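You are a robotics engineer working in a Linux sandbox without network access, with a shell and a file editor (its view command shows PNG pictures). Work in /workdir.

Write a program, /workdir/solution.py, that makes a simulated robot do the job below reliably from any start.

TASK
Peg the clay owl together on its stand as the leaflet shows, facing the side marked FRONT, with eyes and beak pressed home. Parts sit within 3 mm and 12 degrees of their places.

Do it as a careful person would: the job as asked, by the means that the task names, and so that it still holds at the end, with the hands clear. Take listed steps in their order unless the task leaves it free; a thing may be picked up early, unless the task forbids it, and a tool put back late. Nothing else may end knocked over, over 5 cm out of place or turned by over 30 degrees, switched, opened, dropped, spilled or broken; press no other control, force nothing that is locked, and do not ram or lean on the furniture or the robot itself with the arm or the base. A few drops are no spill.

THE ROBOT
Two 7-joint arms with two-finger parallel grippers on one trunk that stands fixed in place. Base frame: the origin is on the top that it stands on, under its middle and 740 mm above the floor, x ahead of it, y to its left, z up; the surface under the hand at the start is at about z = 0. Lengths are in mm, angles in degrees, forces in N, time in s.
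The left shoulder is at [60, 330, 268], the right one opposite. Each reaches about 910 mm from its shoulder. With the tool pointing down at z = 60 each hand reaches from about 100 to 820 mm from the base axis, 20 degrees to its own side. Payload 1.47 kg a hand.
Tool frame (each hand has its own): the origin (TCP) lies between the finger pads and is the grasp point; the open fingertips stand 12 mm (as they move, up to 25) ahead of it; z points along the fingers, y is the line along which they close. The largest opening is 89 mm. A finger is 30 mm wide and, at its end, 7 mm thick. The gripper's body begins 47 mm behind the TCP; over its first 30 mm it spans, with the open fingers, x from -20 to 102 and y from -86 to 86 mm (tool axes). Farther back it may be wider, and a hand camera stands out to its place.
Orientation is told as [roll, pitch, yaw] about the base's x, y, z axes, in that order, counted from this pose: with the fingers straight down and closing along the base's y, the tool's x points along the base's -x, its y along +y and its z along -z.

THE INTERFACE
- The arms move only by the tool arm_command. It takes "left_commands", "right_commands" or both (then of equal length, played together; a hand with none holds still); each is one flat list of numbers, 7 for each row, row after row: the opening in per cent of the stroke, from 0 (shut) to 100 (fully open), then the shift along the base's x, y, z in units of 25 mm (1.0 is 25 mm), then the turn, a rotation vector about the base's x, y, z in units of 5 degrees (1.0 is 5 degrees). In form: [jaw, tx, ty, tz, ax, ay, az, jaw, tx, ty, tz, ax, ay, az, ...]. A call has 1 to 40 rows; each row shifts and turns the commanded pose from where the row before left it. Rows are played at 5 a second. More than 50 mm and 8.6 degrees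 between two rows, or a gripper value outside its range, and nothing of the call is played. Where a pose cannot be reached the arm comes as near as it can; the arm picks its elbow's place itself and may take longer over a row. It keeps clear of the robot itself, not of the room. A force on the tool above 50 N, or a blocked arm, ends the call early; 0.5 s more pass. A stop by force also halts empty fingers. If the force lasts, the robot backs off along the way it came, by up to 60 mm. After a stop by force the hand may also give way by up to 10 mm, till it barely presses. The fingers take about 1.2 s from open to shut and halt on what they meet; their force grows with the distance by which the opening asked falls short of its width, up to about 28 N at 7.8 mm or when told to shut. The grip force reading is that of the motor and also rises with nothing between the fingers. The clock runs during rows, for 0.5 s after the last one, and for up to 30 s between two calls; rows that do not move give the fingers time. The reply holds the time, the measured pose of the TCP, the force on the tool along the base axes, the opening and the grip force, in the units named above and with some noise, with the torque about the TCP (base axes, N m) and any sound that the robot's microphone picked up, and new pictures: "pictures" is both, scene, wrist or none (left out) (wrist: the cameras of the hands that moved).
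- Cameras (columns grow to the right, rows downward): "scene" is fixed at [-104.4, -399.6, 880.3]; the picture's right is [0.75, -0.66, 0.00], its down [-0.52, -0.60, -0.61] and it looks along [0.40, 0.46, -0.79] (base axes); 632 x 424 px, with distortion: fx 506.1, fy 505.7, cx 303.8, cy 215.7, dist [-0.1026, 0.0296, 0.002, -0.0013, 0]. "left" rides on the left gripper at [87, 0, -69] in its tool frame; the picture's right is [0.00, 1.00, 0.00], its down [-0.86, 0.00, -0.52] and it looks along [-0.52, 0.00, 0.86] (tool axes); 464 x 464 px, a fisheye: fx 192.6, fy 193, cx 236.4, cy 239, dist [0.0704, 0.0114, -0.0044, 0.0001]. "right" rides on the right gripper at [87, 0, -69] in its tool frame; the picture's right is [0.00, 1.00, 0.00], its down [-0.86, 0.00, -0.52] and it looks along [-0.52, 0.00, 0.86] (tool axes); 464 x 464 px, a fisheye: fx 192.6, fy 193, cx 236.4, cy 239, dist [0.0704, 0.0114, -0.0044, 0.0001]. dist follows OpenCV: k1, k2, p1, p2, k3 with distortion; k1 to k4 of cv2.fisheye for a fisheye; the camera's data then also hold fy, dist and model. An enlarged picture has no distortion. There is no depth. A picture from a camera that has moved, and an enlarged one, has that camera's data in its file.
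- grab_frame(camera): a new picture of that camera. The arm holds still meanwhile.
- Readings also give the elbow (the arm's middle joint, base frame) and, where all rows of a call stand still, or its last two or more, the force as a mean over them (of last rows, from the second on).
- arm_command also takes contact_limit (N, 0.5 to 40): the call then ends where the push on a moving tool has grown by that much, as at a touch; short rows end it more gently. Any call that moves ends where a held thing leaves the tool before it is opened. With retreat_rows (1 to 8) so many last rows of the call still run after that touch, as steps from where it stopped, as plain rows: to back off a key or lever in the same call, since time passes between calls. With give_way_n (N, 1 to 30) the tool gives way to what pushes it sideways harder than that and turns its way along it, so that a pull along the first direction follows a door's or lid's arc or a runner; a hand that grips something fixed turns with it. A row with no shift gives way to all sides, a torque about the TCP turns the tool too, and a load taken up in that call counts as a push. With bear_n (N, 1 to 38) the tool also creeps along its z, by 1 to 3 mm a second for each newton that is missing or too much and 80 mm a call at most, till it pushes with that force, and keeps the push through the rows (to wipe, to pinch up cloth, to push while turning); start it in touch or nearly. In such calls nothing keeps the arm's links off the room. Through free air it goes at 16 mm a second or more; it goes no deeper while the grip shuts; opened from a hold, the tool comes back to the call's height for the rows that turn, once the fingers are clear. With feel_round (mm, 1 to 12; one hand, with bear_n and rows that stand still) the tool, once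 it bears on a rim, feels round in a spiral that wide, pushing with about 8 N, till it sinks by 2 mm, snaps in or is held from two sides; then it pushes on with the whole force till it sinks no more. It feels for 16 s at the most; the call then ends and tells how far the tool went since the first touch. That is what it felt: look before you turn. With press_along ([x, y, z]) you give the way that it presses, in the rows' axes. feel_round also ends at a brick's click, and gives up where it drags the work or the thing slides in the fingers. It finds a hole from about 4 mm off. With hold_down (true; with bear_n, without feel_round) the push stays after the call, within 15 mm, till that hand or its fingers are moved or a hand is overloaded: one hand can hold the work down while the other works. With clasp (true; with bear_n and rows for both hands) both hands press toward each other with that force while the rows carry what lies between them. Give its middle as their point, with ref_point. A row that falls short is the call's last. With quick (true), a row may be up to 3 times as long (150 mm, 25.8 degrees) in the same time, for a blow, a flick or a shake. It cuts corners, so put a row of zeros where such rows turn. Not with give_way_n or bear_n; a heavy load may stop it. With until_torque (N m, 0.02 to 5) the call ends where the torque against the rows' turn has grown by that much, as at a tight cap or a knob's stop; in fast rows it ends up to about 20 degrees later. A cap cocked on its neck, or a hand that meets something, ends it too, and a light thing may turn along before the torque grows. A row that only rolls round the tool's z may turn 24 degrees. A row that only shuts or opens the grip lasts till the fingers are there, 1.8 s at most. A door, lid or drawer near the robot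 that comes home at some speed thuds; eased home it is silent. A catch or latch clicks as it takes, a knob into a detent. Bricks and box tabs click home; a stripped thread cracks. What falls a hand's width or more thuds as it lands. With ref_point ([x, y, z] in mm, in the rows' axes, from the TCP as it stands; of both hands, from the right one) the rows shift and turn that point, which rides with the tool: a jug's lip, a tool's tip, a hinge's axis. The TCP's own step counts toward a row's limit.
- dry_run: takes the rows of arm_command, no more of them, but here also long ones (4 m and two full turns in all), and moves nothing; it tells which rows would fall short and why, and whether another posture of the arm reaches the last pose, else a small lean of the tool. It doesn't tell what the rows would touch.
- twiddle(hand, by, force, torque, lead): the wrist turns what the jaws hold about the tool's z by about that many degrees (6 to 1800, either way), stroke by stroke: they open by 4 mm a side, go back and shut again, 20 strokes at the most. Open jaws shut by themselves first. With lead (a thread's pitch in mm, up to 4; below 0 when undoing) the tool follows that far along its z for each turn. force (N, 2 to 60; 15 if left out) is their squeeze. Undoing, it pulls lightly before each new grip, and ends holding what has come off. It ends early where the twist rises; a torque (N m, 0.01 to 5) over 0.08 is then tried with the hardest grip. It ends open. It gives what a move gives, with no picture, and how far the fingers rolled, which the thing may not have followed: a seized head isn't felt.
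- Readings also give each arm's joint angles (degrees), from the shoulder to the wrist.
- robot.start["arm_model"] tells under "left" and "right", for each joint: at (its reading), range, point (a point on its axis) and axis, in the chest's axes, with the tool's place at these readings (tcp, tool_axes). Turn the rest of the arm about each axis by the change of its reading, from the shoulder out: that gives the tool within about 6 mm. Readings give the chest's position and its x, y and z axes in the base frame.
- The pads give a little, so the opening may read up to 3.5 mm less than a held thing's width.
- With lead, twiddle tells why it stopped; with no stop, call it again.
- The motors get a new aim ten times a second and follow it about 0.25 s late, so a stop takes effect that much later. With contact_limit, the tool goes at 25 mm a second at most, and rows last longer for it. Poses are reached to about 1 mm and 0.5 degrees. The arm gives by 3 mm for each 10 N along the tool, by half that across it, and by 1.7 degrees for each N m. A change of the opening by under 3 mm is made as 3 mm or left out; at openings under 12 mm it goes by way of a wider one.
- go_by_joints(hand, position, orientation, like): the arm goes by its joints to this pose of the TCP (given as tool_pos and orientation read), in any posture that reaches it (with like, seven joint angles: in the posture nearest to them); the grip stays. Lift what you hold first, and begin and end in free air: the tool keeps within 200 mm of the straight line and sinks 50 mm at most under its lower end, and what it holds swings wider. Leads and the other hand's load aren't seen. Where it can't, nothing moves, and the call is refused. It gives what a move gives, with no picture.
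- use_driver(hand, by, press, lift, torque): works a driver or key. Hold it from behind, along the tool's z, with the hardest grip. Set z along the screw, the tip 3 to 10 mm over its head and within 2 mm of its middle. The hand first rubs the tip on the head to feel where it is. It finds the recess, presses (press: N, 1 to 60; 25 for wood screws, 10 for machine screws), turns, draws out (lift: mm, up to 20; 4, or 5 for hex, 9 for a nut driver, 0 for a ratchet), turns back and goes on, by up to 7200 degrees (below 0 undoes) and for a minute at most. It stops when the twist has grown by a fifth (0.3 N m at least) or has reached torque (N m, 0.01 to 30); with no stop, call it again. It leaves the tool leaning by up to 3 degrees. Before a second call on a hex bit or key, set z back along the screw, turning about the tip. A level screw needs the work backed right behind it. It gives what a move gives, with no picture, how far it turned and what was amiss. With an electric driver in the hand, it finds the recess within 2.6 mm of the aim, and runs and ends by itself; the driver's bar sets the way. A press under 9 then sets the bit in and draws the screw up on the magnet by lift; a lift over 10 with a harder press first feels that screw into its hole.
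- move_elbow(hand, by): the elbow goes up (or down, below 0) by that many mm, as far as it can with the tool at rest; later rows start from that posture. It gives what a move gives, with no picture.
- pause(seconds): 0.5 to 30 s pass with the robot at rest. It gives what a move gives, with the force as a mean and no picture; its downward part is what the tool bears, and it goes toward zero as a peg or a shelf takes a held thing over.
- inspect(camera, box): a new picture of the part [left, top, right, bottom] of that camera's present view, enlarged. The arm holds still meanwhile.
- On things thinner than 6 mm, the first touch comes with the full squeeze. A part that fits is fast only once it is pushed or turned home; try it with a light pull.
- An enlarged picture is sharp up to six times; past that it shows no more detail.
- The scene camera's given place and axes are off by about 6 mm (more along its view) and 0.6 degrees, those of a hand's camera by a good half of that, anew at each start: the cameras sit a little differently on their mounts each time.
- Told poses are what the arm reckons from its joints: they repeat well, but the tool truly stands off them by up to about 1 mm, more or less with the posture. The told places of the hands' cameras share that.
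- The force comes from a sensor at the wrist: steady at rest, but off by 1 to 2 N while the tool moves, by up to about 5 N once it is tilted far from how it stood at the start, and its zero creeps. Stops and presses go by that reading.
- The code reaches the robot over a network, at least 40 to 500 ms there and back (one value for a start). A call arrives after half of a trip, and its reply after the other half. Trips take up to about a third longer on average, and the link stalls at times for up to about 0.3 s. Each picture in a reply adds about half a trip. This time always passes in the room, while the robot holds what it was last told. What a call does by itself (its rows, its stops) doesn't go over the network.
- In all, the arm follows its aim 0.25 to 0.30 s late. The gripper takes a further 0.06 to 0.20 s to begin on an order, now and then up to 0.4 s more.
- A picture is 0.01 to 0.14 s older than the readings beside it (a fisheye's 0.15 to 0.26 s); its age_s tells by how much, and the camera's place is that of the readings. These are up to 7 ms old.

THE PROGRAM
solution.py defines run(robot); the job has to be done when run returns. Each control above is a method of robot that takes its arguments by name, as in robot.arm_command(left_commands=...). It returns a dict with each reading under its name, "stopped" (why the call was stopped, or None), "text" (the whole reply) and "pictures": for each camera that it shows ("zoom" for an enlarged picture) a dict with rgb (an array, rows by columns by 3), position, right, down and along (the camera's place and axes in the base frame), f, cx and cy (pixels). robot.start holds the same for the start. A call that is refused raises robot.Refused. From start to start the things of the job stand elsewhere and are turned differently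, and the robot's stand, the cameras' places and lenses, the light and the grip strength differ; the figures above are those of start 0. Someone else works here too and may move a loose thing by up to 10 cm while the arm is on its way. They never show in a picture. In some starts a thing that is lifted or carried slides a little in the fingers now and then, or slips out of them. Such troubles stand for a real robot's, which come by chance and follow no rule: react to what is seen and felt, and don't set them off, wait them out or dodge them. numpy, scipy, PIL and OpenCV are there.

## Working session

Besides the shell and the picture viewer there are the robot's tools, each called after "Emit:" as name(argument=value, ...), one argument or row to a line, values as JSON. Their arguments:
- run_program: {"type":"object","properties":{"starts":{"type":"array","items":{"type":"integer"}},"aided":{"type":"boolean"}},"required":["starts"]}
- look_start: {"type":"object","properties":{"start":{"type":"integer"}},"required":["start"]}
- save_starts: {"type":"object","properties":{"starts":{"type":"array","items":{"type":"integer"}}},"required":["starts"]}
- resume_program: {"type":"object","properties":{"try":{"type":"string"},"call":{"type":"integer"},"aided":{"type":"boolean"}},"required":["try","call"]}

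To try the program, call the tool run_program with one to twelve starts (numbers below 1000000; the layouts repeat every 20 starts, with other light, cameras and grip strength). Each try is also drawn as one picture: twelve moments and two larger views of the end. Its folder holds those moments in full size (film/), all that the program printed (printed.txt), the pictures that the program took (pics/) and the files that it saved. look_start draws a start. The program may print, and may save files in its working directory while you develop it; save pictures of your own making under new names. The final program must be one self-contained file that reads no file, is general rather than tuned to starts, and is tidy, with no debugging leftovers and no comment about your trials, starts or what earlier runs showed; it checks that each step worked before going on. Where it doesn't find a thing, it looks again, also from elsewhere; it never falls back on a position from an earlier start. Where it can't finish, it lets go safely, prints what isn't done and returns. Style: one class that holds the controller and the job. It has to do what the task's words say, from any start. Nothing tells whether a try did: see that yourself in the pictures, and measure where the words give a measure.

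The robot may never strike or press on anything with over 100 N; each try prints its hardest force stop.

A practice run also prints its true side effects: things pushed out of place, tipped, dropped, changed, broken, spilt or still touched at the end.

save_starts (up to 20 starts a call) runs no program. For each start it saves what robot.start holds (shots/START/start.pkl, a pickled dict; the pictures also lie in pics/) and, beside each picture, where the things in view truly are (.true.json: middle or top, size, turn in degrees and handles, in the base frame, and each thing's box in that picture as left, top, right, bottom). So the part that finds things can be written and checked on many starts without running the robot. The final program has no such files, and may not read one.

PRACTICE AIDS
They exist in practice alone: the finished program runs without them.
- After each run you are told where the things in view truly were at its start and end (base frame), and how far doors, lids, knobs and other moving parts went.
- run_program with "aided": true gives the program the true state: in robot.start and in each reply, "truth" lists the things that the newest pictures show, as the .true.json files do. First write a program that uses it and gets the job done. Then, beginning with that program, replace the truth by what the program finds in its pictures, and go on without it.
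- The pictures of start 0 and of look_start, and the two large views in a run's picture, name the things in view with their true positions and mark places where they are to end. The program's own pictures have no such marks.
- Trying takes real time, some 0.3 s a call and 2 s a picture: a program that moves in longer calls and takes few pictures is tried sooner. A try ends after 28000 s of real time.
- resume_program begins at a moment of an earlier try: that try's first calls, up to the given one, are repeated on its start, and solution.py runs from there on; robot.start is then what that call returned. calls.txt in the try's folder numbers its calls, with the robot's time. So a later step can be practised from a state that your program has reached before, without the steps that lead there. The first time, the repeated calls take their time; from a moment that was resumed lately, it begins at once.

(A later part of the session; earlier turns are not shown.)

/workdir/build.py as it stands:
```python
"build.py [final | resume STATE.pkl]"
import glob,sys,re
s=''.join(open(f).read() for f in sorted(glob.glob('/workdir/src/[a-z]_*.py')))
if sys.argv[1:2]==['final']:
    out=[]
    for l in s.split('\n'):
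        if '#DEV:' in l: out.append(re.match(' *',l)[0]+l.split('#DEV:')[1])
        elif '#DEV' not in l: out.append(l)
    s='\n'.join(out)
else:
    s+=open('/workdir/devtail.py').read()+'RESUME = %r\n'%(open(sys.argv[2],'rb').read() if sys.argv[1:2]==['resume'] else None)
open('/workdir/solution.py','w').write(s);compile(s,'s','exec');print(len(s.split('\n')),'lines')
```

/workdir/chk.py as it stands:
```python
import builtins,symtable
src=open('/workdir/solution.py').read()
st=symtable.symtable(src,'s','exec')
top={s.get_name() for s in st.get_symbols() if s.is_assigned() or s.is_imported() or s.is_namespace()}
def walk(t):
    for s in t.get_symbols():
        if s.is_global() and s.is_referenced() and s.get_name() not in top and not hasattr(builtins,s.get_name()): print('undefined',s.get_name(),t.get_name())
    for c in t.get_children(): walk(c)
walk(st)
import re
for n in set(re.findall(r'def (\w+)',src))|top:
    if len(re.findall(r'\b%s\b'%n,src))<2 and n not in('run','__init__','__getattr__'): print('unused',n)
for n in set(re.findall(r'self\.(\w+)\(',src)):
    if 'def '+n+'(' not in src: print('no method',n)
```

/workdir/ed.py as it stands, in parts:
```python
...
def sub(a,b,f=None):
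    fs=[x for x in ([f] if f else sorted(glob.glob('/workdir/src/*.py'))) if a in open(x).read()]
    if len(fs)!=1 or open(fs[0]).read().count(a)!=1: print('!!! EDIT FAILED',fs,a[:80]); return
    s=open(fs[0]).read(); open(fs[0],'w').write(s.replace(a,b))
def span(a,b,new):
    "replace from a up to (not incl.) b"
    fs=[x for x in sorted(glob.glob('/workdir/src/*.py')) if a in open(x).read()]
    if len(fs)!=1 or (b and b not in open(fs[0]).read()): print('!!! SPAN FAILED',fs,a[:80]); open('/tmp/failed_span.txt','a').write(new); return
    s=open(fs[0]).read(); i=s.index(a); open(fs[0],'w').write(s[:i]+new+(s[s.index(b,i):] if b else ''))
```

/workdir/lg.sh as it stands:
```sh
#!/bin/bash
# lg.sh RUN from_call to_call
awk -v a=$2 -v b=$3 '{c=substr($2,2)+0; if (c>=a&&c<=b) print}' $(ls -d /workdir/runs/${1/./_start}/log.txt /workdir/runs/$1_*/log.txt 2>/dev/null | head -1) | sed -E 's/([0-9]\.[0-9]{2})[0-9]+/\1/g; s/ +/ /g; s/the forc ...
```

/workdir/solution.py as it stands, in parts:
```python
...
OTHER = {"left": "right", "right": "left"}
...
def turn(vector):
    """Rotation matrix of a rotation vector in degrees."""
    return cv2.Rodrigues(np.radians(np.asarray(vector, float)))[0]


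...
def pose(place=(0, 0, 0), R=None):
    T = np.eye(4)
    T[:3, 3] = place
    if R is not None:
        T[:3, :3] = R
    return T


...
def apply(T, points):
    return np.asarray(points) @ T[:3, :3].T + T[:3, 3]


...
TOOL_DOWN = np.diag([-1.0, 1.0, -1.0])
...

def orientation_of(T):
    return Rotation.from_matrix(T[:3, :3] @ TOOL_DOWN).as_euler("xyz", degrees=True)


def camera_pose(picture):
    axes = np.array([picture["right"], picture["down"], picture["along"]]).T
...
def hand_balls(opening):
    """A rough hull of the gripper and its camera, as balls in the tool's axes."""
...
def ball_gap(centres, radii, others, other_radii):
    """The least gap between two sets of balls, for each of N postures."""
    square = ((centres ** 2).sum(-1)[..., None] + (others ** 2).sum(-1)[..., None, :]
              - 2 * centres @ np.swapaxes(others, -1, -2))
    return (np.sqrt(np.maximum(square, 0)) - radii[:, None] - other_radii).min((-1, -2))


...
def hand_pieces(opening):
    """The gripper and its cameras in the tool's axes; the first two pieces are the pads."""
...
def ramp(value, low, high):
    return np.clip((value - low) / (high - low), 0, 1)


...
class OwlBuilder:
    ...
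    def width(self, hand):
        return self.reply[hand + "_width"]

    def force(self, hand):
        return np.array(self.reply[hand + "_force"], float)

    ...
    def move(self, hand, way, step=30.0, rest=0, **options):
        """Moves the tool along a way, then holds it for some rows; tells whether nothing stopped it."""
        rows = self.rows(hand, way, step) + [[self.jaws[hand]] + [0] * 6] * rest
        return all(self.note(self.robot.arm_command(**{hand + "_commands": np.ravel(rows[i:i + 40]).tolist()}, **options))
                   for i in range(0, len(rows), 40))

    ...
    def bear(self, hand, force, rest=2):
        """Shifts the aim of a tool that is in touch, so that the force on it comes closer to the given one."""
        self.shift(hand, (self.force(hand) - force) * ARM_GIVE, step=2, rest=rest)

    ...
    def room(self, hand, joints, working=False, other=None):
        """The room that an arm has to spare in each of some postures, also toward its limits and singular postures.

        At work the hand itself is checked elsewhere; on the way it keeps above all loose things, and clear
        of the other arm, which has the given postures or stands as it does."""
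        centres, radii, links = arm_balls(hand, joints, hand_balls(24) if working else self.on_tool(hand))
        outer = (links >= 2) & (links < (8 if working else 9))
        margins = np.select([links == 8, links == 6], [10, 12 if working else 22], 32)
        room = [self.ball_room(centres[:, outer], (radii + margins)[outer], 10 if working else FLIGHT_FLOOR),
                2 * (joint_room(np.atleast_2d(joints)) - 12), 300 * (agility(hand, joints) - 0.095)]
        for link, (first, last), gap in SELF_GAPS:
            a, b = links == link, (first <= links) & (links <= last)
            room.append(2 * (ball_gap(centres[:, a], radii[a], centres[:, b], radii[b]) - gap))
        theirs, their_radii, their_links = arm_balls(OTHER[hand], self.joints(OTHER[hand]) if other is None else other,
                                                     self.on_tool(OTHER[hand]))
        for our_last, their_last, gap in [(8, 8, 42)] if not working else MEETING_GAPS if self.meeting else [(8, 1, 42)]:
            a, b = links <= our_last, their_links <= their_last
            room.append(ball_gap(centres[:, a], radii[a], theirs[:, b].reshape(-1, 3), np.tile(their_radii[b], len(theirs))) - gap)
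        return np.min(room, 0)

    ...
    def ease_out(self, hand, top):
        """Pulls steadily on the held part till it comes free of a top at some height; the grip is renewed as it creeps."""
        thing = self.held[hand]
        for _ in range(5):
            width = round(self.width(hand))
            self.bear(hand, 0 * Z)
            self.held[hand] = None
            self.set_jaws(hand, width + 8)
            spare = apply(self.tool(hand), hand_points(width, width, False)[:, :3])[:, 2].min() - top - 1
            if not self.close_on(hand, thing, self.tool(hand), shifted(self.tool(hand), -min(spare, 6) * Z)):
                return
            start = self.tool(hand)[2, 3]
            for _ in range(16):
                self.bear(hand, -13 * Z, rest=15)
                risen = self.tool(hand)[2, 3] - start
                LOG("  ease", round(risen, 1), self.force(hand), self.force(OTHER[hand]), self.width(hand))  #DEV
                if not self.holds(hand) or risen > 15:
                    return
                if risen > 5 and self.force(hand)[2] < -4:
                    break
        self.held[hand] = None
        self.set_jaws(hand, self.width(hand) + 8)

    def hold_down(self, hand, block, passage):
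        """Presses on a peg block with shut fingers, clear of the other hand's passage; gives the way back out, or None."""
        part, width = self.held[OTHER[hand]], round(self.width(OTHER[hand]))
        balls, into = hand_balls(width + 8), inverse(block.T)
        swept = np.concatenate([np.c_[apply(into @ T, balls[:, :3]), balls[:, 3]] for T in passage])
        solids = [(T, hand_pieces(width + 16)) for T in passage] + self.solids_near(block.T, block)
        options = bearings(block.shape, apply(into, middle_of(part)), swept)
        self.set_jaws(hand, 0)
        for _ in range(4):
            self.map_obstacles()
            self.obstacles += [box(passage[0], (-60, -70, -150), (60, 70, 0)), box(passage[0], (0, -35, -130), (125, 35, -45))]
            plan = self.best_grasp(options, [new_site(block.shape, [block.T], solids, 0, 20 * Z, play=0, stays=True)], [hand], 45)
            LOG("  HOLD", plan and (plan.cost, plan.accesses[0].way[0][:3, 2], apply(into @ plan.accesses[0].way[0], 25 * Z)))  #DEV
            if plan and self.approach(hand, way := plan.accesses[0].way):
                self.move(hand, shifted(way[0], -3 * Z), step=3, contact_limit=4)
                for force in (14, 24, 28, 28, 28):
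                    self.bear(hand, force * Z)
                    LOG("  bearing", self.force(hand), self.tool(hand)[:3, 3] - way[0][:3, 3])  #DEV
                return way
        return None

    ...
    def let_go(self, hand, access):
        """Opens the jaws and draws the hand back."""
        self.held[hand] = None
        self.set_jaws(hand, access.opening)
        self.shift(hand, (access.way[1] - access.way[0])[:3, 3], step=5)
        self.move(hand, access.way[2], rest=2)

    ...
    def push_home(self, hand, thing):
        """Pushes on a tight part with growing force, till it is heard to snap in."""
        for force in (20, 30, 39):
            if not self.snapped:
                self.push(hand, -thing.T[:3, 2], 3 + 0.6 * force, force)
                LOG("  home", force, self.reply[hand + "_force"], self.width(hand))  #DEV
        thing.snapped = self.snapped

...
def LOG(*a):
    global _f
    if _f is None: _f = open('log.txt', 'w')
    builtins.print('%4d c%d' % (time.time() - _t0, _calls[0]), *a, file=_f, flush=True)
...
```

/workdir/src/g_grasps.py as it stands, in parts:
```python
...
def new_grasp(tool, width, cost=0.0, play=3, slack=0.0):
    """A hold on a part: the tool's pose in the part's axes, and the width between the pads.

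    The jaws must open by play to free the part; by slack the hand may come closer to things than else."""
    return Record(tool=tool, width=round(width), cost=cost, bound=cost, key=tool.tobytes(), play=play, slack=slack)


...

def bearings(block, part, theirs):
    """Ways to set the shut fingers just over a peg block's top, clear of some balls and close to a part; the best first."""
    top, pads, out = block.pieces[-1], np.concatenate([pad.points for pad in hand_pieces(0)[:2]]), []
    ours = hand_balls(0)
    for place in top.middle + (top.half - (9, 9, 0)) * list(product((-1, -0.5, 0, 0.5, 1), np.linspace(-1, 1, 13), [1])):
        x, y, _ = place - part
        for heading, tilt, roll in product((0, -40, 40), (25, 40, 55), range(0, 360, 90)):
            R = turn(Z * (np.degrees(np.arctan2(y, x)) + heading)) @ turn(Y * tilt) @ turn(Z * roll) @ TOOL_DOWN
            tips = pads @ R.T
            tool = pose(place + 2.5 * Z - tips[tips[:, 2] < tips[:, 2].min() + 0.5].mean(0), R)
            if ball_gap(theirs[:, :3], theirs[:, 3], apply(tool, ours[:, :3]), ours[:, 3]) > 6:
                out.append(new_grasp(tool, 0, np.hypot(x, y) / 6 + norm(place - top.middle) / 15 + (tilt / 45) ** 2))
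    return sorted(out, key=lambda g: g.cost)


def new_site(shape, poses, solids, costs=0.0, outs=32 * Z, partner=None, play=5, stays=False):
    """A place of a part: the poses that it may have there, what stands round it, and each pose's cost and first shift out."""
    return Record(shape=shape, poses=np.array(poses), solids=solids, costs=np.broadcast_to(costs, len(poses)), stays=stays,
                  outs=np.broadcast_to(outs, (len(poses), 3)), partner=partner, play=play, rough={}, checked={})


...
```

```bash
cd /workdir; sed -n 331,660p src/i_handling.py
```

```text
    def offer(self, hand, way):
        """Holds the part out, low and beside the stand, where the other hand can follow a way given in this tool's axes."""
        self.map_obstacles()
        other, facing = OTHER[hand], turn_onto(Z - way[0][:3, 2], SIDE[hand] * Y)
        turns = Rotation.from_euler("yxz", self.random.uniform(-1, 1, (500, 3)) * (180, 25, 45), degrees=True).as_matrix()
        places = self.random.uniform((200, -220, 110), (480, 220, 330), (500, 3))
        poses = np.array([pose(place, R @ facing) for place, R in zip(places, turns)])
        costs = places[:, 2] / 60 + 4 * ramp(norm((places - self.named("stand").T[:3, 3])[:, :2]), 160, 80)
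        for whose, T in ((hand, np.eye(4)), (other, way[0]), (other, way[2])):
            joints, which = postures(whose, poses @ T, 18, 18, 40)
            if not len(joints):
                return False
            ease = np.bincount(which, np.exp(-self.strain(whose, joints, other=UPRIGHT)), len(poses))
            poses, costs = poses[ease > 0], costs[ease > 0] - np.log(ease[ease > 0])
        best = np.argsort(costs)[:12]
        self.make_way(other, None)
        return bool(self.go_to_any({hand: (poses[best], costs[best])}))

    def pass_over(self, hand, grasp, access):
        """Passes the held part to the other hand, which takes it with the given grasp."""
        thing, other = self.held[hand], OTHER[hand]
        self.set_jaws(other, access.opening)
        if not self.offer(hand, thing.grip @ access.way) or not self.holds(hand):
            return
        self.meeting, way = True, thing.T @ access.way
        if self.approach(other, way):
            if (self.holds(hand) and self.refit(thing, [self.close_up(h, thing) for h in HANDS], (1.5, 6))
                    and parting(thing.shape, new_grasp(access.way[0], grasp.width), self.hold_of(hand))):
                way = thing.T @ access.way
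                self.close_on(other, thing, way[1], way[0])
            self.move(other, way[1], step=5)
            self.move(other, way[2], rest=2)
            if self.holds(other):
                self.refit(thing, [self.close_up(other, thing)], (0.4, 2))
        self.meeting = False

    def let_go(self, hand, access):
        """Opens the jaws and draws the hand back."""
        self.held[hand] = None
        self.set_jaws(hand, access.opening)
        self.shift(hand, (access.way[1] - access.way[0])[:3, 3], step=5)
        self.move(hand, access.way[2], rest=2)

    def lay(self, hand, step=None):
        """Lays the held part down at a free place, so that it can be taken from there for a step."""
        self.map_obstacles()
        thing, shape, hold, found = self.held[hand], self.held[hand].shape, self.hold_of(hand), []
        attitudes = [(turn(X * tilt), 3 * k) for k, tilt in enumerate(shape.rests)]
        attitudes += [(TOOL_DOWN @ turn(Y * lean) @ thing.grip[:3, :3], 20) for lean in (0, -35, 35)]
        for i, place in enumerate(self.free_places(thing)[:30]):
            poses, costs = zip(*[(T, above + cost) for R, cost in attitudes for above in (0.7, 3, 7, 15, 30)
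                                 for T in twins_of(shape, laid(shape, place, turn(Z * 137.5 * i) @ R, above))])
            access = self.access(hand, hold, new_site(shape, poses, self.solids_near(poses[0], thing), costs), 70, True)
            if access:
                plan = step and self.plan(new_thing(thing.kind, shifted(access.T, -Z * lowest(shape, access.T))), step)
                found.append((access.cost + (plan.cost if plan else 60 if step else 0), access))
                if min(cost for cost, _ in found) < 10 + 3 * len(found):
                    break
        LOG("  lay", [round(cost) for cost, _ in found])  #DEV
        self.layings += 1
        for _, access in sorted(found, key=lambda f: f[0]):
            if self.holds(hand) and self.approach(hand, access.way):
                self.move(hand, access.way[0], step=3, contact_limit=5)
                self.let_go(hand, access)
                self.forget(thing)

    # ------------------------------------------------------------ putting the owl together

    def line_up(self, hand, step, home, access):
        """Brings the held part just over its seat, as both hands' cameras show them; tells whether it is there."""
        thing, seat, other = self.held[hand], self.seat_of(step), OTHER[hand]
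        mouth = apply(seat, Z * (step.slide if step.slide > 12 else 0))
        way = straight(access.way[1], access.way[0]) + straight(access.way[0], access.way[2], 30)
        track = follow(hand, self.joints(hand), way)[:, 0]
        self.set_jaws(other, STROKE)
        size, views = 2 * thing.shape.reach + 45, []
        for attempt in range(4):
            keys = [mouth + seat[:3, 2] * out for out in (6, 0.5, 1, 3, 12)] + [middle_of(thing)]
            middle = (mouth + middle_of(thing)) / 2
            views = [self.zoom(other, middle, size)] if views else []
            if self.aim(keys, 2 * views + [self.camera(hand)], [other], (20, 32, 45), 230, thing, track):
                views.append(self.zoom(other, middle, size))
            if not self.holds(hand) or not self.refit(thing, views + [self.close_up(hand, thing)],
                                                      (1, 2) if attempt else (1.5, 6), self.named(step.carrier)):
                return False
            tool = self.seat_of(step) @ home @ inverse(thing.grip)
            width = round(self.width(hand))
            gap = gaps(hand_points(width, width + 3, True), shifted(tool, seat[:3, 2]), self.solids_near(seat, thing))[0]
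            ready = self.seat_of(step) @ pose(Z * (step.slide + 3.5), home[:3, :3])
            LOG("  off", *misfit(thing.shape, thing.T, ready), "gap %.1f" % gap)  #DEV
            if gap < -0.6 or apart(tool, access.way[0])[1] > 12:
                return False
            lined_up = attempt and apart(thing.T, ready)[0] < 3 and apart(thing.T, ready)[1] < 5
            self.move(hand, ready @ inverse(thing.grip), step=4, rest=2, contact_limit=8)
            if lined_up:
                return True
        return False

    def push(self, hand, direction, travel, force):
        """Pushes so far along a direction, or till a force is reached; then takes the load off the arm."""
        goal = shifted(self.tool(hand), direction * travel)
        if self.move(hand, goal, step=2 if force < 10 else 1.2, contact_limit=force):
            lag = (goal - self.tool(hand))[:3, 3] @ direction
            if lag > 1:
                self.shift(hand, -direction * (lag - 0.5))

    def push_home(self, hand, thing):
        """Pushes on a tight part with growing force, till it is heard to snap in."""
        for force in (20, 30, 39):
            if not self.snapped:
                self.push(hand, -thing.T[:3, 2], 3 + 0.6 * force, force)
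                LOG("  home", force, self.reply[hand + "_force"], self.width(hand))  #DEV
        thing.snapped = self.snapped

    def offset(self, thing, step):
        return misfit(thing.shape, thing.T, self.seat_of(step))[0]

    def feel_in(self, hand, step, short):
        """Slides the held part into its seat; where it catches, the sideways force tells where to try next."""
        thing, axes = self.held[hand], self.seat_of(step)[:3, :3]
        out, odds, force = axes[:, 2], np.exp(-norm(MISSES) / 0.8), 5
        for _ in range(9):
            self.push(hand, -out, self.offset(thing, step)[2] - short + force / 6, force)
            off, free = self.offset(thing, step), self.force(hand)
            LOG("  push", force, off, free, self.width(hand))  #DEV
            if off[2] < short + (3.5 if step.tight else 1) or force > 15 or not self.holds(hand):
                break
            self.shift(hand, -2 * out, step=1, rest=2, contact_limit=15)
            lean, way = (self.force(hand) - free) @ axes, MISSES - off[:2]
            LOG("  lean", lean, self.reply[hand + "_wrist_torque"]); SHOW("push", [self.zoom(OTHER[hand], middle_of(thing), 90)], [thing])  #DEV
            if self.offset(thing, step)[2] < off[2] - 1.5 and lean[2] < 1.2:
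                continue
            if off[2] < step.slide - step.taper - 2:
                force += 6
                back, aside = 3, np.clip(0.15 * lean[:2], -0.6, 0.6)
            else:
                odds *= ramp(norm(way), 0.2, 1.2) * (1 + 0.9 * unit(way) @ lean[:2] / max(norm(lean[:2]), 2.5)) ** 2
                back, aside = max(step.slide + 4 - off[2], 4), way[((norm(MISSES[:, None] - MISSES) < 0.55) @ odds).argmax()]
            self.shift(hand, back * out, axes[:, :2] @ aside, step=3, rest=1, contact_limit=15)

    def insert(self, hand, step, access):
        """Sets the held part into its seat and lets go, or comes back out with it."""
        thing, home = self.held[hand], inverse(self.seat_of(step)) @ access.T
        if not self.approach(hand, access.way):
            return
        self.snapped = False
        lined_up = self.holds(hand) and self.line_up(hand, step, home, access)
        if lined_up:
            self.feel_in(hand, step, home[2, 3])
        if not lined_up or self.offset(thing, step)[2] > min(step.slide - step.taper - 2, 20):
            self.shift(hand, self.seat_of(step)[:3, 2] * max(step.slide + 3.5 - self.offset(thing, step)[2], 0), step=4)
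            self.move(hand, access.way[1], step=5)
            self.move(hand, access.way[2], rest=1)
            return
        if step.tight:
            self.push_home(hand, thing)
        self.let_go(hand, access)
        views = [self.zoom(h, middle_of(thing), 2 * thing.shape.reach + 45) for h in HANDS if self.sees(h, middle_of(thing), [])]
        self.check(thing, step, views)

    def sits(self, thing, step):
        """Whether a part, as last seen, is in a step's seat, home or not."""
        if thing.kind != step.kind or not self.named(step.carrier):
            return False
        off, turned = misfit(thing.shape, thing.T, self.seat_of(step))
        return norm(off[:2]) < 2.8 and turned < 11 and -3 < off[2] < step.slide - 3

    def check(self, thing, step, views=()):
        """Looks whether a part is in its seat; if not, it has to be found anew."""
        for count in (2, 3):
            views = self.look_round(middle_of(thing), 2 * thing.shape.reach + 45, count, views, heights=(20, 40), but=thing)
            found = self.refit(thing, views, (1.5, 4), self.named(step.carrier))
            LOG("  SEATED" if found else "  UNSEEN", thing.kind, *misfit(thing.shape, thing.T, self.seat_of(step)))  #DEV
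            if found and self.sits(thing, step):
                thing.step = step
                if step.tight and self.is_home(step):
                    thing.T = self.seat_of(step)
                return
            views = ()
        self.forget(thing)

    def press(self, thing):
        """Presses a seated part home with the shut fingers."""
        self.map_obstacles()
        site, proud = self.lying_site(thing), self.offset(thing, thing.step)[2]
        site.outs = 12 * site.poses[:, :3, 2]
        plan = self.best_grasp(presses(thing.shape), [site], HANDS, 45)
        LOG("  PRESS", plan and (plan.hand, round(plan.cost, 1), plan.accesses[0].way[0][:3, 2]))  #DEV
        if plan:
            hand, way, self.snapped = plan.hand, plan.accesses[0].way, False
            self.set_jaws(hand, 0)
            if self.approach(hand, way):
                self.push(hand, -thing.T[:3, 2], proud + 19, 8)
                if thing.step.tight:
                    self.push_home(hand, thing)
                self.move(hand, way[1], step=4)
                self.move(hand, way[2], rest=1)
            self.set_jaws(hand, STROKE)

    def straighten(self, thing):
        """Grips a part that sits on the post, turns it straight in its play and pushes it down."""
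        self.map_obstacles()
        plan = self.best_grasp(grasps(thing.shape, thing.T), [self.lying_site(thing)], HANDS, 30)
        LOG("  STRAIGHTEN", thing.kind, plan and (plan.hand, round(plan.cost, 1)))  #DEV
        if plan:
            hand, access = plan.hand, plan.accesses[0]
            self.set_jaws(hand, access.opening)
            if self.approach(hand, access.way):
                if self.close_on(hand, thing, access.way[1], access.way[0]):
                    yaw = turn_vector(self.seat_of(thing.step)[:3, :3] @ thing.T[:3, :3].T) * Z
                    self.move(hand, nudged(thing.T, np.r_[0, 0, 0, yaw]) @ inverse(thing.grip), rest=2, contact_limit=15)
                    self.push(hand, -Z, self.offset(thing, thing.step)[2] + 2, 12)
                self.let_go(hand, access)

    def fetch(self, step):
        """Tries to pick up a part for a step; tells whether there was a way to."""
        self.gather()
        parts = [t for t in self.things if t.kind == step.kind and t.step is None]
        plans = [(plan, thing) for thing in parts if (plan := self.plan(thing, step))]
        for thing in () if plans else parts:
            self.forget(thing)
        if plans:
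            plan, thing = min(plans, key=lambda p: p[0].cost)
            LOG("PLAN", step.kind, plan.hand, plan.how, round(plan.cost, 1), middle_of(thing), "tilts", [angle_between(a.way[0][:3, 2], -Z).round() for a in plan.accesses[::-1]], "origin", inverse(plan.grasp.tool)[:3, 3], plan.grasp.width)  #DEV
            self.take(plan.hand, thing, plan.accesses[-1])
        return bool(plans)

    def deliver(self, hand, step):
        """Takes the held part to its seat, or to the other hand if that gets there better, or else back to the table."""
        self.map_obstacles()
        shape, hold, seat = self.held[hand].shape, self.hold_of(hand), self.seat_site(self.held[hand], step)
        access = self.access(hand, hold, seat, UTMOST_COST, True)
        taker = self.best_grasp(grasps(shape, self.seat_of(step)), [passing_site(shape, hold), seat], [OTHER[hand]],
                                access.cost - PASSING_COST if access else UTMOST_COST)
        LOG("  deliver", hand, access and (round(access.cost, 1), access.way[0][:3, 2]), taker and ("PASS", round(taker.cost, 1)))  #DEV
        if taker:
            self.pass_over(hand, taker.grasp, taker.accesses[0])
        elif access:
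            self.insert(hand, step, access)
        else:
            self.lay(hand, step)

    def seated(self, step):
        return next((thing for thing in self.things if thing.step is step), None)

    def is_home(self, step):
        thing = self.seated(step)
        if not thing or not self.named(step.carrier):
            return False
        proud = self.offset(thing, step)[2]
        if step.tight:
            return thing.snapped and proud < 2.5 or thing.pressed > 1 and proud < 1.2
        return proud < (2.5 if thing.pressed else 1.3)

    def do_step(self, step):
        """Works at a step till its part is seen to be home; tells whether it is."""
        self.setbacks, self.layings = [], 0
        for _ in range(24):
            thing, hand = self.seated(step), next((hand for hand in HANDS if self.holds(hand)), None)
            if self.is_home(step) or not self.named(step.carrier):
                break
            if thing:
                (self.straighten if thing.shape.bulky else self.press)(thing)
                thing.pressed += 1
                self.check(thing, step)
            elif hand:
                self.deliver(hand, step)
            elif not self.fetch(step):
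                break
        return self.is_home(step)

    def review(self):
        """Turns the head straight and looks the whole owl over; tells whether all parts are home."""
        neck = next(step for step in STEPS if step.kind == "head")
        for _ in range(2):
            head = self.seated(neck)
            if head and misfit(head.shape, head.T, self.seat_of(neck))[1] > 2.5:
                self.straighten(head)
                self.check(head, neck)
        views = self.look_round(apply(self.named("stand").T, 95 * Z), 170, 4, heights=(20, 35))
        for step in STEPS:
            if self.seated(step) and self.named(step.carrier):
                self.check(self.seated(step), step, views)
        self.gather()
        return all(self.is_home(step) for step in STEPS)

    def assemble(self):
        for _ in range(3) if self.get_bearings() else ():
            if all(self.do_step(step) for step in STEPS) and self.review():
                break

    def leave(self):
        """Empties the hands and takes them clear."""
        for hand in HANDS:
            if self.holds(hand):
                self.lay(hand)
        self.map_obstacles()
        for hand in [hand for hand in HANDS if not self.make_way(hand, None)]:
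            self.make_way(hand, None)

    def build(self):
        for phase in (self.assemble, self.leave):
            try:
                phase()
            except self.robot.Refused as refusal:
                print("A call was refused:", refusal)
        left = [step.kind for step in STEPS if not self.is_home(step)]
        print("Not done: " + ", ".join(left) if left else "The owl is pegged together.")


def run(robot):
    OwlBuilder(robot).build()
```

```bash
cd /workdir; ./lg.sh 025.107 405 510 170; echo; ./lg.sh 025.116 89 300 150
```

```text
 985 c407 refit eye 1 [(0.94, 180)] [-1.19 1.72 0.07] 0.08
 988 c409 down [ 0.35 0.07 -0.64] [0.1, -0.1, 1.2]
 989 c410 width 21.2 [0.1, 0.3, 2.2] 27.3
 992 c412 load 0.16
 995 c415 refit eye 1 [(0.96, 203)] [-0.07 0.04 -0.41] 0.22
 996 c415 deliver left (0.8, array([ 0.87, 0.35, -0.35])) None
1014 c423 refit eye 2 [(0.83, 300), (0.94, 257)] [-0.09 -0.19 0.05] 0.44
1014 c423 off [-0.42 -0.79 7.36] 0.47 gap 2.5
1026 c428 refit eye 3 [(0.81, 371), (0.96, 462)] [-0.16 -0.24 0.12] 0.45
1026 c428 off [ 0.26 -0.39 -0.54] 0.17 gap 2.3
1031 c431 push 5 [-0.07 -0.18 0.66] [-0.2 0.2 0.5] 21.2
1034 c432 SOUND heard 'snap'
1034 c432 STOP stopped in row 9 (left hand): LIMIT
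1034 c432 home 20 [-1.0, 0.2, 0.8] 21.2
1039 c437 refit eye 2 [(1.0, 204), (0.95, 456)] [ 0.26 -0.85 0.71] 0.31
1039 c437 SEATED eye [-0.04 -0.05 0.53] 0.07
1039 c437 ==== STEP 8 eye clock 973.5
1041 c437 PLAN eye left direct 7.3 [ 317.92 -370.2 11.18] tilts [40.0, 80.0] origin [-14.36 0. 25.57] 21
1052 c445 refit eye 1 [(1.0, 179)] [-1.08 0.71 0.13] 0.15
1054 c447 down [ 0.31 -0.13 0.78] [-0.1, -0.1, 0.9]
1055 c448 width 20.8 [-0.1, -0.4, 0.9] 28.2
1058 c451 refit eye 1 [(0.98, 204)] [-0.07 -0.06 0.35] 0.48
1059 c451 deliver left (0.5, array([ 0.77, 0.62, -0.18])) None
1075 c459 refit eye 2 [(0.87, 294), (0.97, 251)] [-0.11 0.07 0.23] 0.44
1075 c459 off [-0.63 -0.09 7.59] 0.59 gap 2.3
1087 c464 refit eye 3 [(0.85, 369), (0.94, 466)] [-0.11 0.25 0.32] 0.50
1087 c464 off [-0.39 0.34 0.28] 0.37 gap 2.0
1091 c466 STOP stopped in row 9 (left hand): LIMIT
1091 c466 push 5 [ 0.45 -0.73 0.84] [-1. 0.4 0.9] 20.8
1095 c467 STOP stopped in row 10 (left hand): LIMIT
1095 c467 home 20 [-0.5, -0.2, 0.8] 20.8
1099 c468 STOP stopped in row 13 (left hand): LIMIT
1099 c468 home 30 [-2.1, -0.4, 1.2] 20.8
1105 c469 STOP stopped in row 17 (left hand): LIMIT
1105 c469 home 39 [-2.0, 0.0, 1.5] 20.8
1107 c470 SOUND heard 'snap'
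1112 c475 refit eye 2 [(0.99, 144), (0.93, 466)] [-1.26 0.18 0.42] 4.85
1112 c475 SEATED eye [-0.18 -0.09 0.68] 0.86
1113 c475 PRESS ('right', 0.0, array([ 0.02, -0.24, -0.97]))
1126 c482 STOP stopped in row 10 (right hand): LIMIT
1131 c483 STOP stopped in row 10 (right hand): LIMIT
1131 c483 home 20 [-1.7, 0.3, 1.7] 0.0
1136 c484 STOP stopped in row 14 (right hand): LIMIT
1136 c484 home 30 [-2.8, 1.0, 0.8] 0.0
1144 c485 STOP stopped in row 17 (right hand): LIMIT
1144 c485 home 39 [-2.9, 0.2, 2.2] 0.0
1152 c492 refit eye 2 [(0.97, 203), (0.96, 445)] [-0.71 0.08 0.93] 1.73
1152 c492 SEATED eye [-0.03 0.13 0.79] 0.72
1153 c492 PRESS ('left', 1.0, array([ 0.01, 0.01, -1. ]))
1164 c499 STOP stopped in row 10 (left hand): LIMIT
1169 c500 STOP stopped in row 10 (left hand): LIMIT
1169 c500 home 20 [-1.2, 0.0, 1.1] 0.0
1173 c501 STOP stopped in row 12 (left hand): LIMIT
1173 c501 home 30 [-1.5, -0.5, 0.9] 0.0
1179 c502 STOP stopped in row 15 (left hand): LIMIT
1179 c502 home 39 [-2.7, 0.3, 2.0] 0.0
1188 c509 refit eye 2 [(0.98, 214), (0.95, 430)] [ 0.47 -0.14 -1.16] 0.17
1188 c509 SEATED eye [-0.32 -0.07 0.67] 0.88
1188 c509 ==== STEP 9 beak clock 1140.1
1193 c509 PLAN beak left direct 10.7 [ 370.17 -211.46 26.25] tilts [30.0, 60.0] origin [-16.15 -0. 25.64] 13

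 235 c89 examine [ 504.17 -324.37 10. ] brown 102 2 ('tuft', 0.95, array([ 502.85, -327.12, 6.58]), 96, 0.4)
 236 c89 ==== STEP 0 foot clock 172.8
 259 c89 PLAN foot right direct 5.3 [ 439.42 -364.77 23.85] tilts [0.0, 0.0] origin [-0. 0. 25.99] 20
 268 c95 refit foot 1 [(0.99, 134)] [0.1 0.38 0.07] 0.09
 270 c97 down [-0.42 0.39 -0.2 ] [0.4, 0.2, -0.3]
 272 c98 width 19.9 [0.3, -0.1, -0.4] 28.8
 275 c100 load 1.74
 278 c101 STOP stopped in row 5 (right hand): LIMIT
 282 c102 HOLD (13.11, array([ 0.32, -0.56, -0.77]), array([ 0.56, -27.17, 32.11]))
 306 c108 bearing [-1.8 0. 5.6] [-0.35 -0.48 -0.94]
 309 c109 bearing [-4.3 4.1 12.5] [-0.35 -0.48 -1.04]
 312 c110 bearing [-4.9 6.2 17. ] [-0.35 -0.58 -1.04]
 315 c111 bearing [-5.4 6.6 20.2] [-0.35 -0.58 -1.14]
 318 c112 bearing [-5. 6. 22.8] [-0.45 -0.38 -1.14]
 326 c115 STOP stopped in row 2 (right hand): LIMIT
 326 c115 down [ 0.2 -0.4 -1. ] [-0.8, -0.1, 1.5]
 328 c116 width 19.9 [-0.3, 0.2, 3.8] 28.1
 335 c117 ease 2.9 [ 0.9 -1. -4.1] [-0.8 0.1 1.9] 19.9
 341 c118 ease 4.9 [ 1.5 -0.8 -4.9] [-1. 0.1 3. ] 19.9
 348 c119 ease 7.0 [ 1.5 -0.4 -5.6] [-0.9 0.2 4.2] 19.9
 355 c122 down [ 0.7 0.3 -0.12] [0.4, 0.4, -0.5]
 358 c123 width 19.9 [0.6, 0.4, -0.6] 27.9
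 364 c124 ease 2.4 [ 1.1 -0.4 -3.3] [-0.9 -0.2 1.4] 19.9
 370 c125 ease 5.4 [ 1.6 -1.3 -4.9] [-1.1 0.8 3.6] 19.9
 376 c128 down [-0.1 0.2 -0.37] [0.2, 0.5, -0.4]
 379 c129 width 19.9 [0.4, 0.5, -0.4] 27.7
 385 c130 ease 2.6 [ 1.3 -0.5 -3.6] [-0.7 -0.4 1.6] 19.9
 392 c131 ease 5.5 [ 1.2 -0.9 -4.9] [-0.9 0.3 3.4] 19.9
 397 c134 down [-0.1 -0.2 -0.25] [0.1, 0.3, -0.5]
 400 c135 width 19.9 [0.1, 0.0, -0.4] 27.5
 407 c136 ease 2.9 [ 0.7 -0.1 -4. ] [-1.1 -0.2 1.5] 19.9
 413 c137 ease 5.0 [ 0.8 -0.2 -4.8] [-1.1 0.2 2.8] 19.9
 420 c138 ease 7.5 [ 1.4 -1.3 -6.1] [-1.6 0.2 4.6] 19.9
 427 c141 down [-0.7 -0.1 0.4] [-0.3, 0.7, -0.4]
 430 c142 width 19.9 [0.1, 0.3, -0.6] 27.8
 436 c143 ease 2.5 [ 0.6 0. -3.8] [-1.3 -0.6 1.1] 19.9
 442 c144 ease 4.9 [ 1.1 -0.6 -5. ] [-1.4 0.2 2.8] 19.9
 449 c145 ease 6.7 [ 0.1 0.2 -5.7] [-1.1 0.2 4.1] 19.9
 462 c152 QERR left [ 84. 33. -19. 108. 56. 3. 136.] [ 54. -5. -55. 95. -4. 88. 89.] [-8. 1. 7. -0. 1. 0. -1.] 11.52
 464 c154 forget foot
 476 c162 spots [(array([-41., 360., 10.]), 'grey', 98, 1), (array([ 429., -259., 22.]), 'grey', 152, 2), (array([ 369., -319., 20.]), 'grey', 125, 2)
 488 c170 spots [(array([ 440., -373., 10.]), 'orange', 556, 1), (array([ 449., -296., 10.]), 'grey', 459, 1), (array([ 456., -357., 10.]), 'grey', 36
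 497 c174 examine [ 440.14 -372.64 10. ] orange 556 2 ('foot', 0.98, array([ 442.59, -367.55, 25.94]), 1, 13.4)
 508 c174 PLAN foot right direct 9.1 [ 442.59 -367.55 25.94] tilts [1.0, 0.0] origin [ 5. -0. 24.99] 20
 518 c180 refit foot 1 [(1.0, 126)] [ 0.31 -0.42 0.06] 0.13
 521 c182 down [-0.1 -0.03 0.1 ] [-0.2, 0.2, -0.5]
 523 c183 width 19.9 [0.1, 0.3, -0.3] 27.9
 526 c185 load 1.84
 532 c187 HOLD (18.39, array([-0.37, -0.52, -0.77]), array([33.31, -2.68, 28.43]))
 535 c187 no route left 251 9
 535 c187 NOSTAGE
 536 c187 HOLD (18.88, array([-0.37, -0.52, -0.77]), array([27.82, -5.51, 32.11]))
 539 c187 no route left 223 7
 539 c187 NOSTAGE
 540 c187 HOLD (21.40, array([-0.24, -0.78, -0.57]), array([ 35.28, -48.81, 29.81]))
 565 c193 bearing [-0.2 1.2 5.9] [ 1.19 -0.02 -2.02]
 567 c194 bearing [-2.4 3.4 11.7] [ 1.39 -0.32 -2.12]
 569 c195 bearing [-4.4 6.3 16.9] [ 1.69 -0.52 -2.22]
 571 c196 bearing [-4.1 5.9 19.6] [ 1.69 -0.72 -2.22]
 573 c197 bearing [-3.3 5.4 22.4] [ 1.69 -0.82 -2.22]
 578 c200 down [-0.7 0.7 -0.54] [-0.1, 0.3, -0.4]
 580 c201 width 19.9 [0.4, -0.4, 0.8] 27.3
 585 c202 ease 0.8 [ 2.6 -1.1 -5.4] [-2.3 2.6 21.2] 19.9
 592 c203 ease 2.8 [ 2.7 -0.2 -6.1] [-1.6 2.3 21.2] 19.9
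 600 c204 ease 4.3 [ 2.4 -0.2 -7.2] [-1.2 2.2 20.8] 19.9
 606 c205 ease 5.9 [ 2.8 -0.2 -7.4] [-1.3 2.1 21.2] 19.9
 612 c208 down [ 1.9 -0.2 2.31] [-1.6, -0.6, 0.5]
 626 c216 forget foot
 637 c224 spots [(array([ 441., -370., 10.]), 'orange', 536, 1), (array([-43., 354., 10.]), 'grey', 99, 1), (array([ 449., -294., 10.]), 'grey', 372, 
 644 c228 examine [ 441.46 -370.39 10. ] orange 536 2 ('foot', 0.98, array([ 439.65, -367.12, 27.71]), 3, 15.1)
 652 c228 PLAN foot right direct 9.1 [ 439.65 -367.12 27.71] tilts [30.0, 30.0] origin [-11. -0. 24.33] 18
 662 c234 refit foot 1 [(1.0, 129)] [-0.42 -0.06 0.04] 0.06
 664 c236 down [-0.04 0.44 -0.34] [0.3, 0.4, 0.1]
 666 c237 width 17.9 [0.4, -0.2, 0.0] 27.9
 670 c239 load 2.26
 675 c241 HOLD (16.16, array([-0.12, -0.63, -0.77]), array([ -3.62, -19.75, 28.43]))
 678 c241 no route left 211 12
 678 c241 NOSTAGE
 679 c241 HOLD (16.20, array([ 0.6 , -0.23, -0.77]), array([ 7.99, -24.14, 32.11]))
 707 c248 bearing [-0.5 0.9 5.3] [-0.59 -0.23 -0.94]
 710 c249 bearing [-2.4 4.8 12. ] [-0.59 -0.43 -0.94]
 713 c250 bearing [-4. 7.6 18.1] [-0.39 -0.93 -0.94]
 715 c251 bearing [-3. 5.9 19.7] [-0.49 -0.93 -1.04]
 718 c252 bearing [-3.4 6.3 22.7] [-0.49 -0.83 -1.04]
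 723 c255 down [0.3 0.9 0.08] [0.1, -0.9, 2.2]
 725 c256 width 17.9 [-0.8, -0.4, 2.5] 28.2
 732 c257 ease 0.2 [ 3.1 -1.5 -8.3] [-3.3 6.1 22.6] 17.9
 738 c258 ease 0.5 [ 2.3 -1.9 -9.9] [-3.3 6. 22.8] 17.9
 744 c259 ease 0.6 [ 2.6 -2.5 -12.2] [-3.3 5.7 22.4] 17.9
 750 c260 ease 1.0 [ 2.4 -2.6 -11.2] [-3.2 5.6 22.4] 17.9
 756 c261 ease 1.4 [ 1. -2.3 -11.2] [-3.2 5.7 22.6] 17.9
 762 c262 ease 2.0 [ -0.4 -1.8 -16.7] [-1.9 3.7 21.7] 17.9
 769 c263 ease 2.3 [ 1.1 0.4 -10.6] [-1.7 3.2 21.5] 17.9
 775 c264 ease 2.9 [ -0.6 -2.4 -13.3] [-1.6 3.2 21.4] 17.9
 780 c265 ease 3.3 [ -1.1 -2.2 -12.2] [-1.6 3.3 21.5] 17.9
 787 c266 ease 3.5 [ 1. 0.7 -10.2] [-1.6 3. 21.4] 17.9
 793 c267 ease 3.9 [-1.9 0.8 -9.7] [-1.4 2.6 21.1] 17.9
 799 c268 ease 4.3 [ 1.1 -2.1 -14.2] [-1.3 2.5 21.2] 17.9
 805 c269 ease 4.7 [ 0.7 -2.5 -12.9] [-1.4 2.5 21.1] 17.9
 811 c270 ease 7.8 [ 0.3 -0.2 0. ] [-1.2 2.2 20.8] 17.9
 817 c271 ease 11.5 [0.1 0. 0. ] [-1.2 2.2 20.8] 17.9
 823 c272 ease 14.9 [-0.1 0.2 0. ] [-1.2 2.2 20.8] 17.9
 829 c275 down [ 0.2 0.2 -0.2] [-0.2, 0.1, 0.2]
 831 c276 width 17.6 [0.1, 0.2, 0.3] 28.6
 836 c277 ease 3.3 [-0.3 0.1 0. ] [-1.2 2.4 20.9] 17.6
 840 c278 ease 7.2 [-0.1 0. -0.3] [-1.3 2.4 20.9] 17.6
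 845 c279 ease 10.3 [0.1 0.1 0.1] [-1.3 2.6 21. ] 17.6
 849 c280 ease 14.2 [0. 0.5 0. ] [-1.3 2.5 21.1] 17.6
 854 c281 ease 18.0 [0. 0.4 0.1] [-1.3 2.5 21. ] 17.6
 873 c290 sought 0.14 0.68
 873 c290 refit foot 1 [(0.14, 97)] [-0.4 -0.03 -0.02] 0.92
 874 c290 deliver right None None
 881 c290 lay [49, 21, 48, 51]
 897 c295 STOP stopped in row 11 (right hand): LIMIT
 900 c298 forget foot
```

```bash
cd /workdir; cp -r src old/src_e; cat ed.py; cat > /tmp/e1.py <<'EOF'
from ed import *
sub('''            room.append(ball_gap(centres[:, a], radii[a], theirs[:, b].reshape(-1, 3), np.tile(their_radii[b], len(theirs))) - gap)
''','''            room += [ball_gap(centres[:, a], radii[a], balls[b], their_radii[b]) - gap for balls in theirs]
''')
sub('''def orientation_of(T):
    return Rotation.from_matrix(T[:3, :3] @ TOOL_DOWN).as_euler("xyz", degrees=True)


''','')
sub('''                LOG("  home", force, self.reply[hand + "_force"], self.width(hand))  #DEV
        thing.snapped = self.snapped
''','''                LOG("  home", force, self.reply[hand + "_force"], self.width(hand))  #DEV
''')
sub('''            self.push_home(hand, thing)
        self.let_go(hand, access)
''','''            self.push_home(hand, thing)
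        self.let_go(hand, access)
        thing.snapped = self.snapped
''')
sub('''                self.move(hand, way[1], step=4)
                self.move(hand, way[2], rest=1)
''','''                self.move(hand, way[1], step=4)
                self.move(hand, way[2], rest=1)
                thing.snapped |= self.snapped
''')
sub('''                for force in (14, 24, 28, 28, 28):
                    self.bear(hand, force * Z)
                    LOG("  bearing", self.force(hand), self.tool(hand)[:3, 3] - way[0][:3, 3])  #DEV
''','')
sub('''        """Presses on a peg block with shut fingers, clear of the other hand's passage; gives the way back out, or None."""''',
'''        """Sets the shut fingers on a peg block, clear of the other hand's passage; gives the way back out, or None."""''')
sub('''        """Pulls steadily on the held part till it comes free of a top at some height; the grip is renewed as it creeps."""
        thing = self.held[hand]
''','''        """Pulls the held part steadily out of a top on which the other hand bears; the grip is renewed as it creeps."""
        thing, other = self.held[hand], OTHER[hand]
''')
sub('''            start = self.tool(hand)[2, 3]
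            for _ in range(16):
''','''            for force in (14, 24, 28, 28, 28, 28):
                if self.force(other)[2] < force - 7:
                    self.bear(other, force * Z)
                    LOG("  bearing", self.force(other))  #DEV
            start = self.tool(hand)[2, 3]
            for _ in range(32):
''')
sub('''            self.bear(hand, 0 * Z)
            self.held[hand] = None
''','''            for _ in range(2):
                self.bear(hand, 0 * Z)
            self.held[hand] = None
''')
span('def bearings(','def new_site(','''def bearings(block, part, theirs):
    """Ways to set the shut fingers over a peg block, clear of some balls, so that a pull at a point cannot tip it."""
    top, pads, out = block.pieces[-1], np.concatenate([pad.points for pad in hand_pieces(0)[:2]]), []
    ours, rims = hand_balls(0), np.outer((1, -1), block.pieces[0].half[:2])
    for place in top.middle + (top.half - (9, 9, 0)) * list(product(np.linspace(-1, 1, 7), np.linspace(-1, 1, 13), [1])):
        x, y, _ = place - part
        lever = ((rims - place[:2]) / (rims - part[:2])).min()
        for heading, tilt, roll in product((0, -40, 40), (25, 40, 55), range(0, 360, 90)) if lever > 0.4 else ():
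            R = turn(Z * (np.degrees(np.arctan2(y, x)) + heading)) @ turn(Y * tilt) @ turn(Z * roll) @ TOOL_DOWN
            tips = pads @ R.T
            tool = pose(place + 2.5 * Z - tips[tips[:, 2] < tips[:, 2].min() + 0.5].mean(0), R)
            if ball_gap(theirs[:, :3], theirs[:, 3], apply(tool, ours[:, :3]), ours[:, 3]) > 6:
                out.append(new_grasp(tool, 0, 15 * ramp(lever, 0.9, 0.4) + (tilt / 45) ** 2))
    return sorted(out, key=lambda g: g.cost)


''')
EOF
PYTHONPATH=. python3 /tmp/e1.py; grep -n "orientation_of" *.py | grep -v solution; python3 build.py final; python3 chk.py; awk 'length>120' solution.py | wc -l; grep -n "def bearings" -A18 src/g_grasps.py | tail -6
```

```text
import glob
def sub(a,b,f=None):
    fs=[x for x in ([f] if f else sorted(glob.glob('/workdir/src/*.py'))) if a in open(x).read()]
    if len(fs)!=1 or open(fs[0]).read().count(a)!=1: print('!!! EDIT FAILED',fs,a[:80]); return
    s=open(fs[0]).read(); open(fs[0],'w').write(s.replace(a,b))
def span(a,b,new):
    "replace from a up to (not incl.) b"
    fs=[x for x in sorted(glob.glob('/workdir/src/*.py')) if a in open(x).read()]
    if len(fs)!=1 or (b and b not in open(fs[0]).read()): print('!!! SPAN FAILED',fs,a[:80]); open('/tmp/failed_span.txt','a').write(new); return
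    s=open(fs[0]).read(); i=s.index(a); open(fs[0],'w').write(s[:i]+new+(s[s.index(b,i):] if b else ''))
coll.py:59:                    try: s.r=s.robot.go_by_joints(hand=h,position=T[:3,3].tolist(),orientation=orientation_of(T).tolist(),like=v.tolist())
sim.py:26:                s.r[hand+'_joint angles']=follow(hand,s.r[hand+'_joint angles'],W)[-1,0];s.r[hand+'_tool_pos']=T[:3,3];s.r[hand+'_orientation']=orientation_of(T);s.r[hand+'_width']=r[0]*.888 if r[0] else s.shut(hand)
2453 lines
48
140-    return sorted(out, key=lambda g: g.cost)
141-
142-
143-def new_site(shape, poses, solids, costs=0.0, outs=32 * Z, partner=None, play=5, stays=False):
144-    """A place of a part: the poses that it may have there, what stands round it, and each pose's cost and first shift out."""
145-    return Record(shape=shape, poses=np.array(poses), solids=solids, costs=np.broadcast_to(costs, len(poses)), stays=stays,
```

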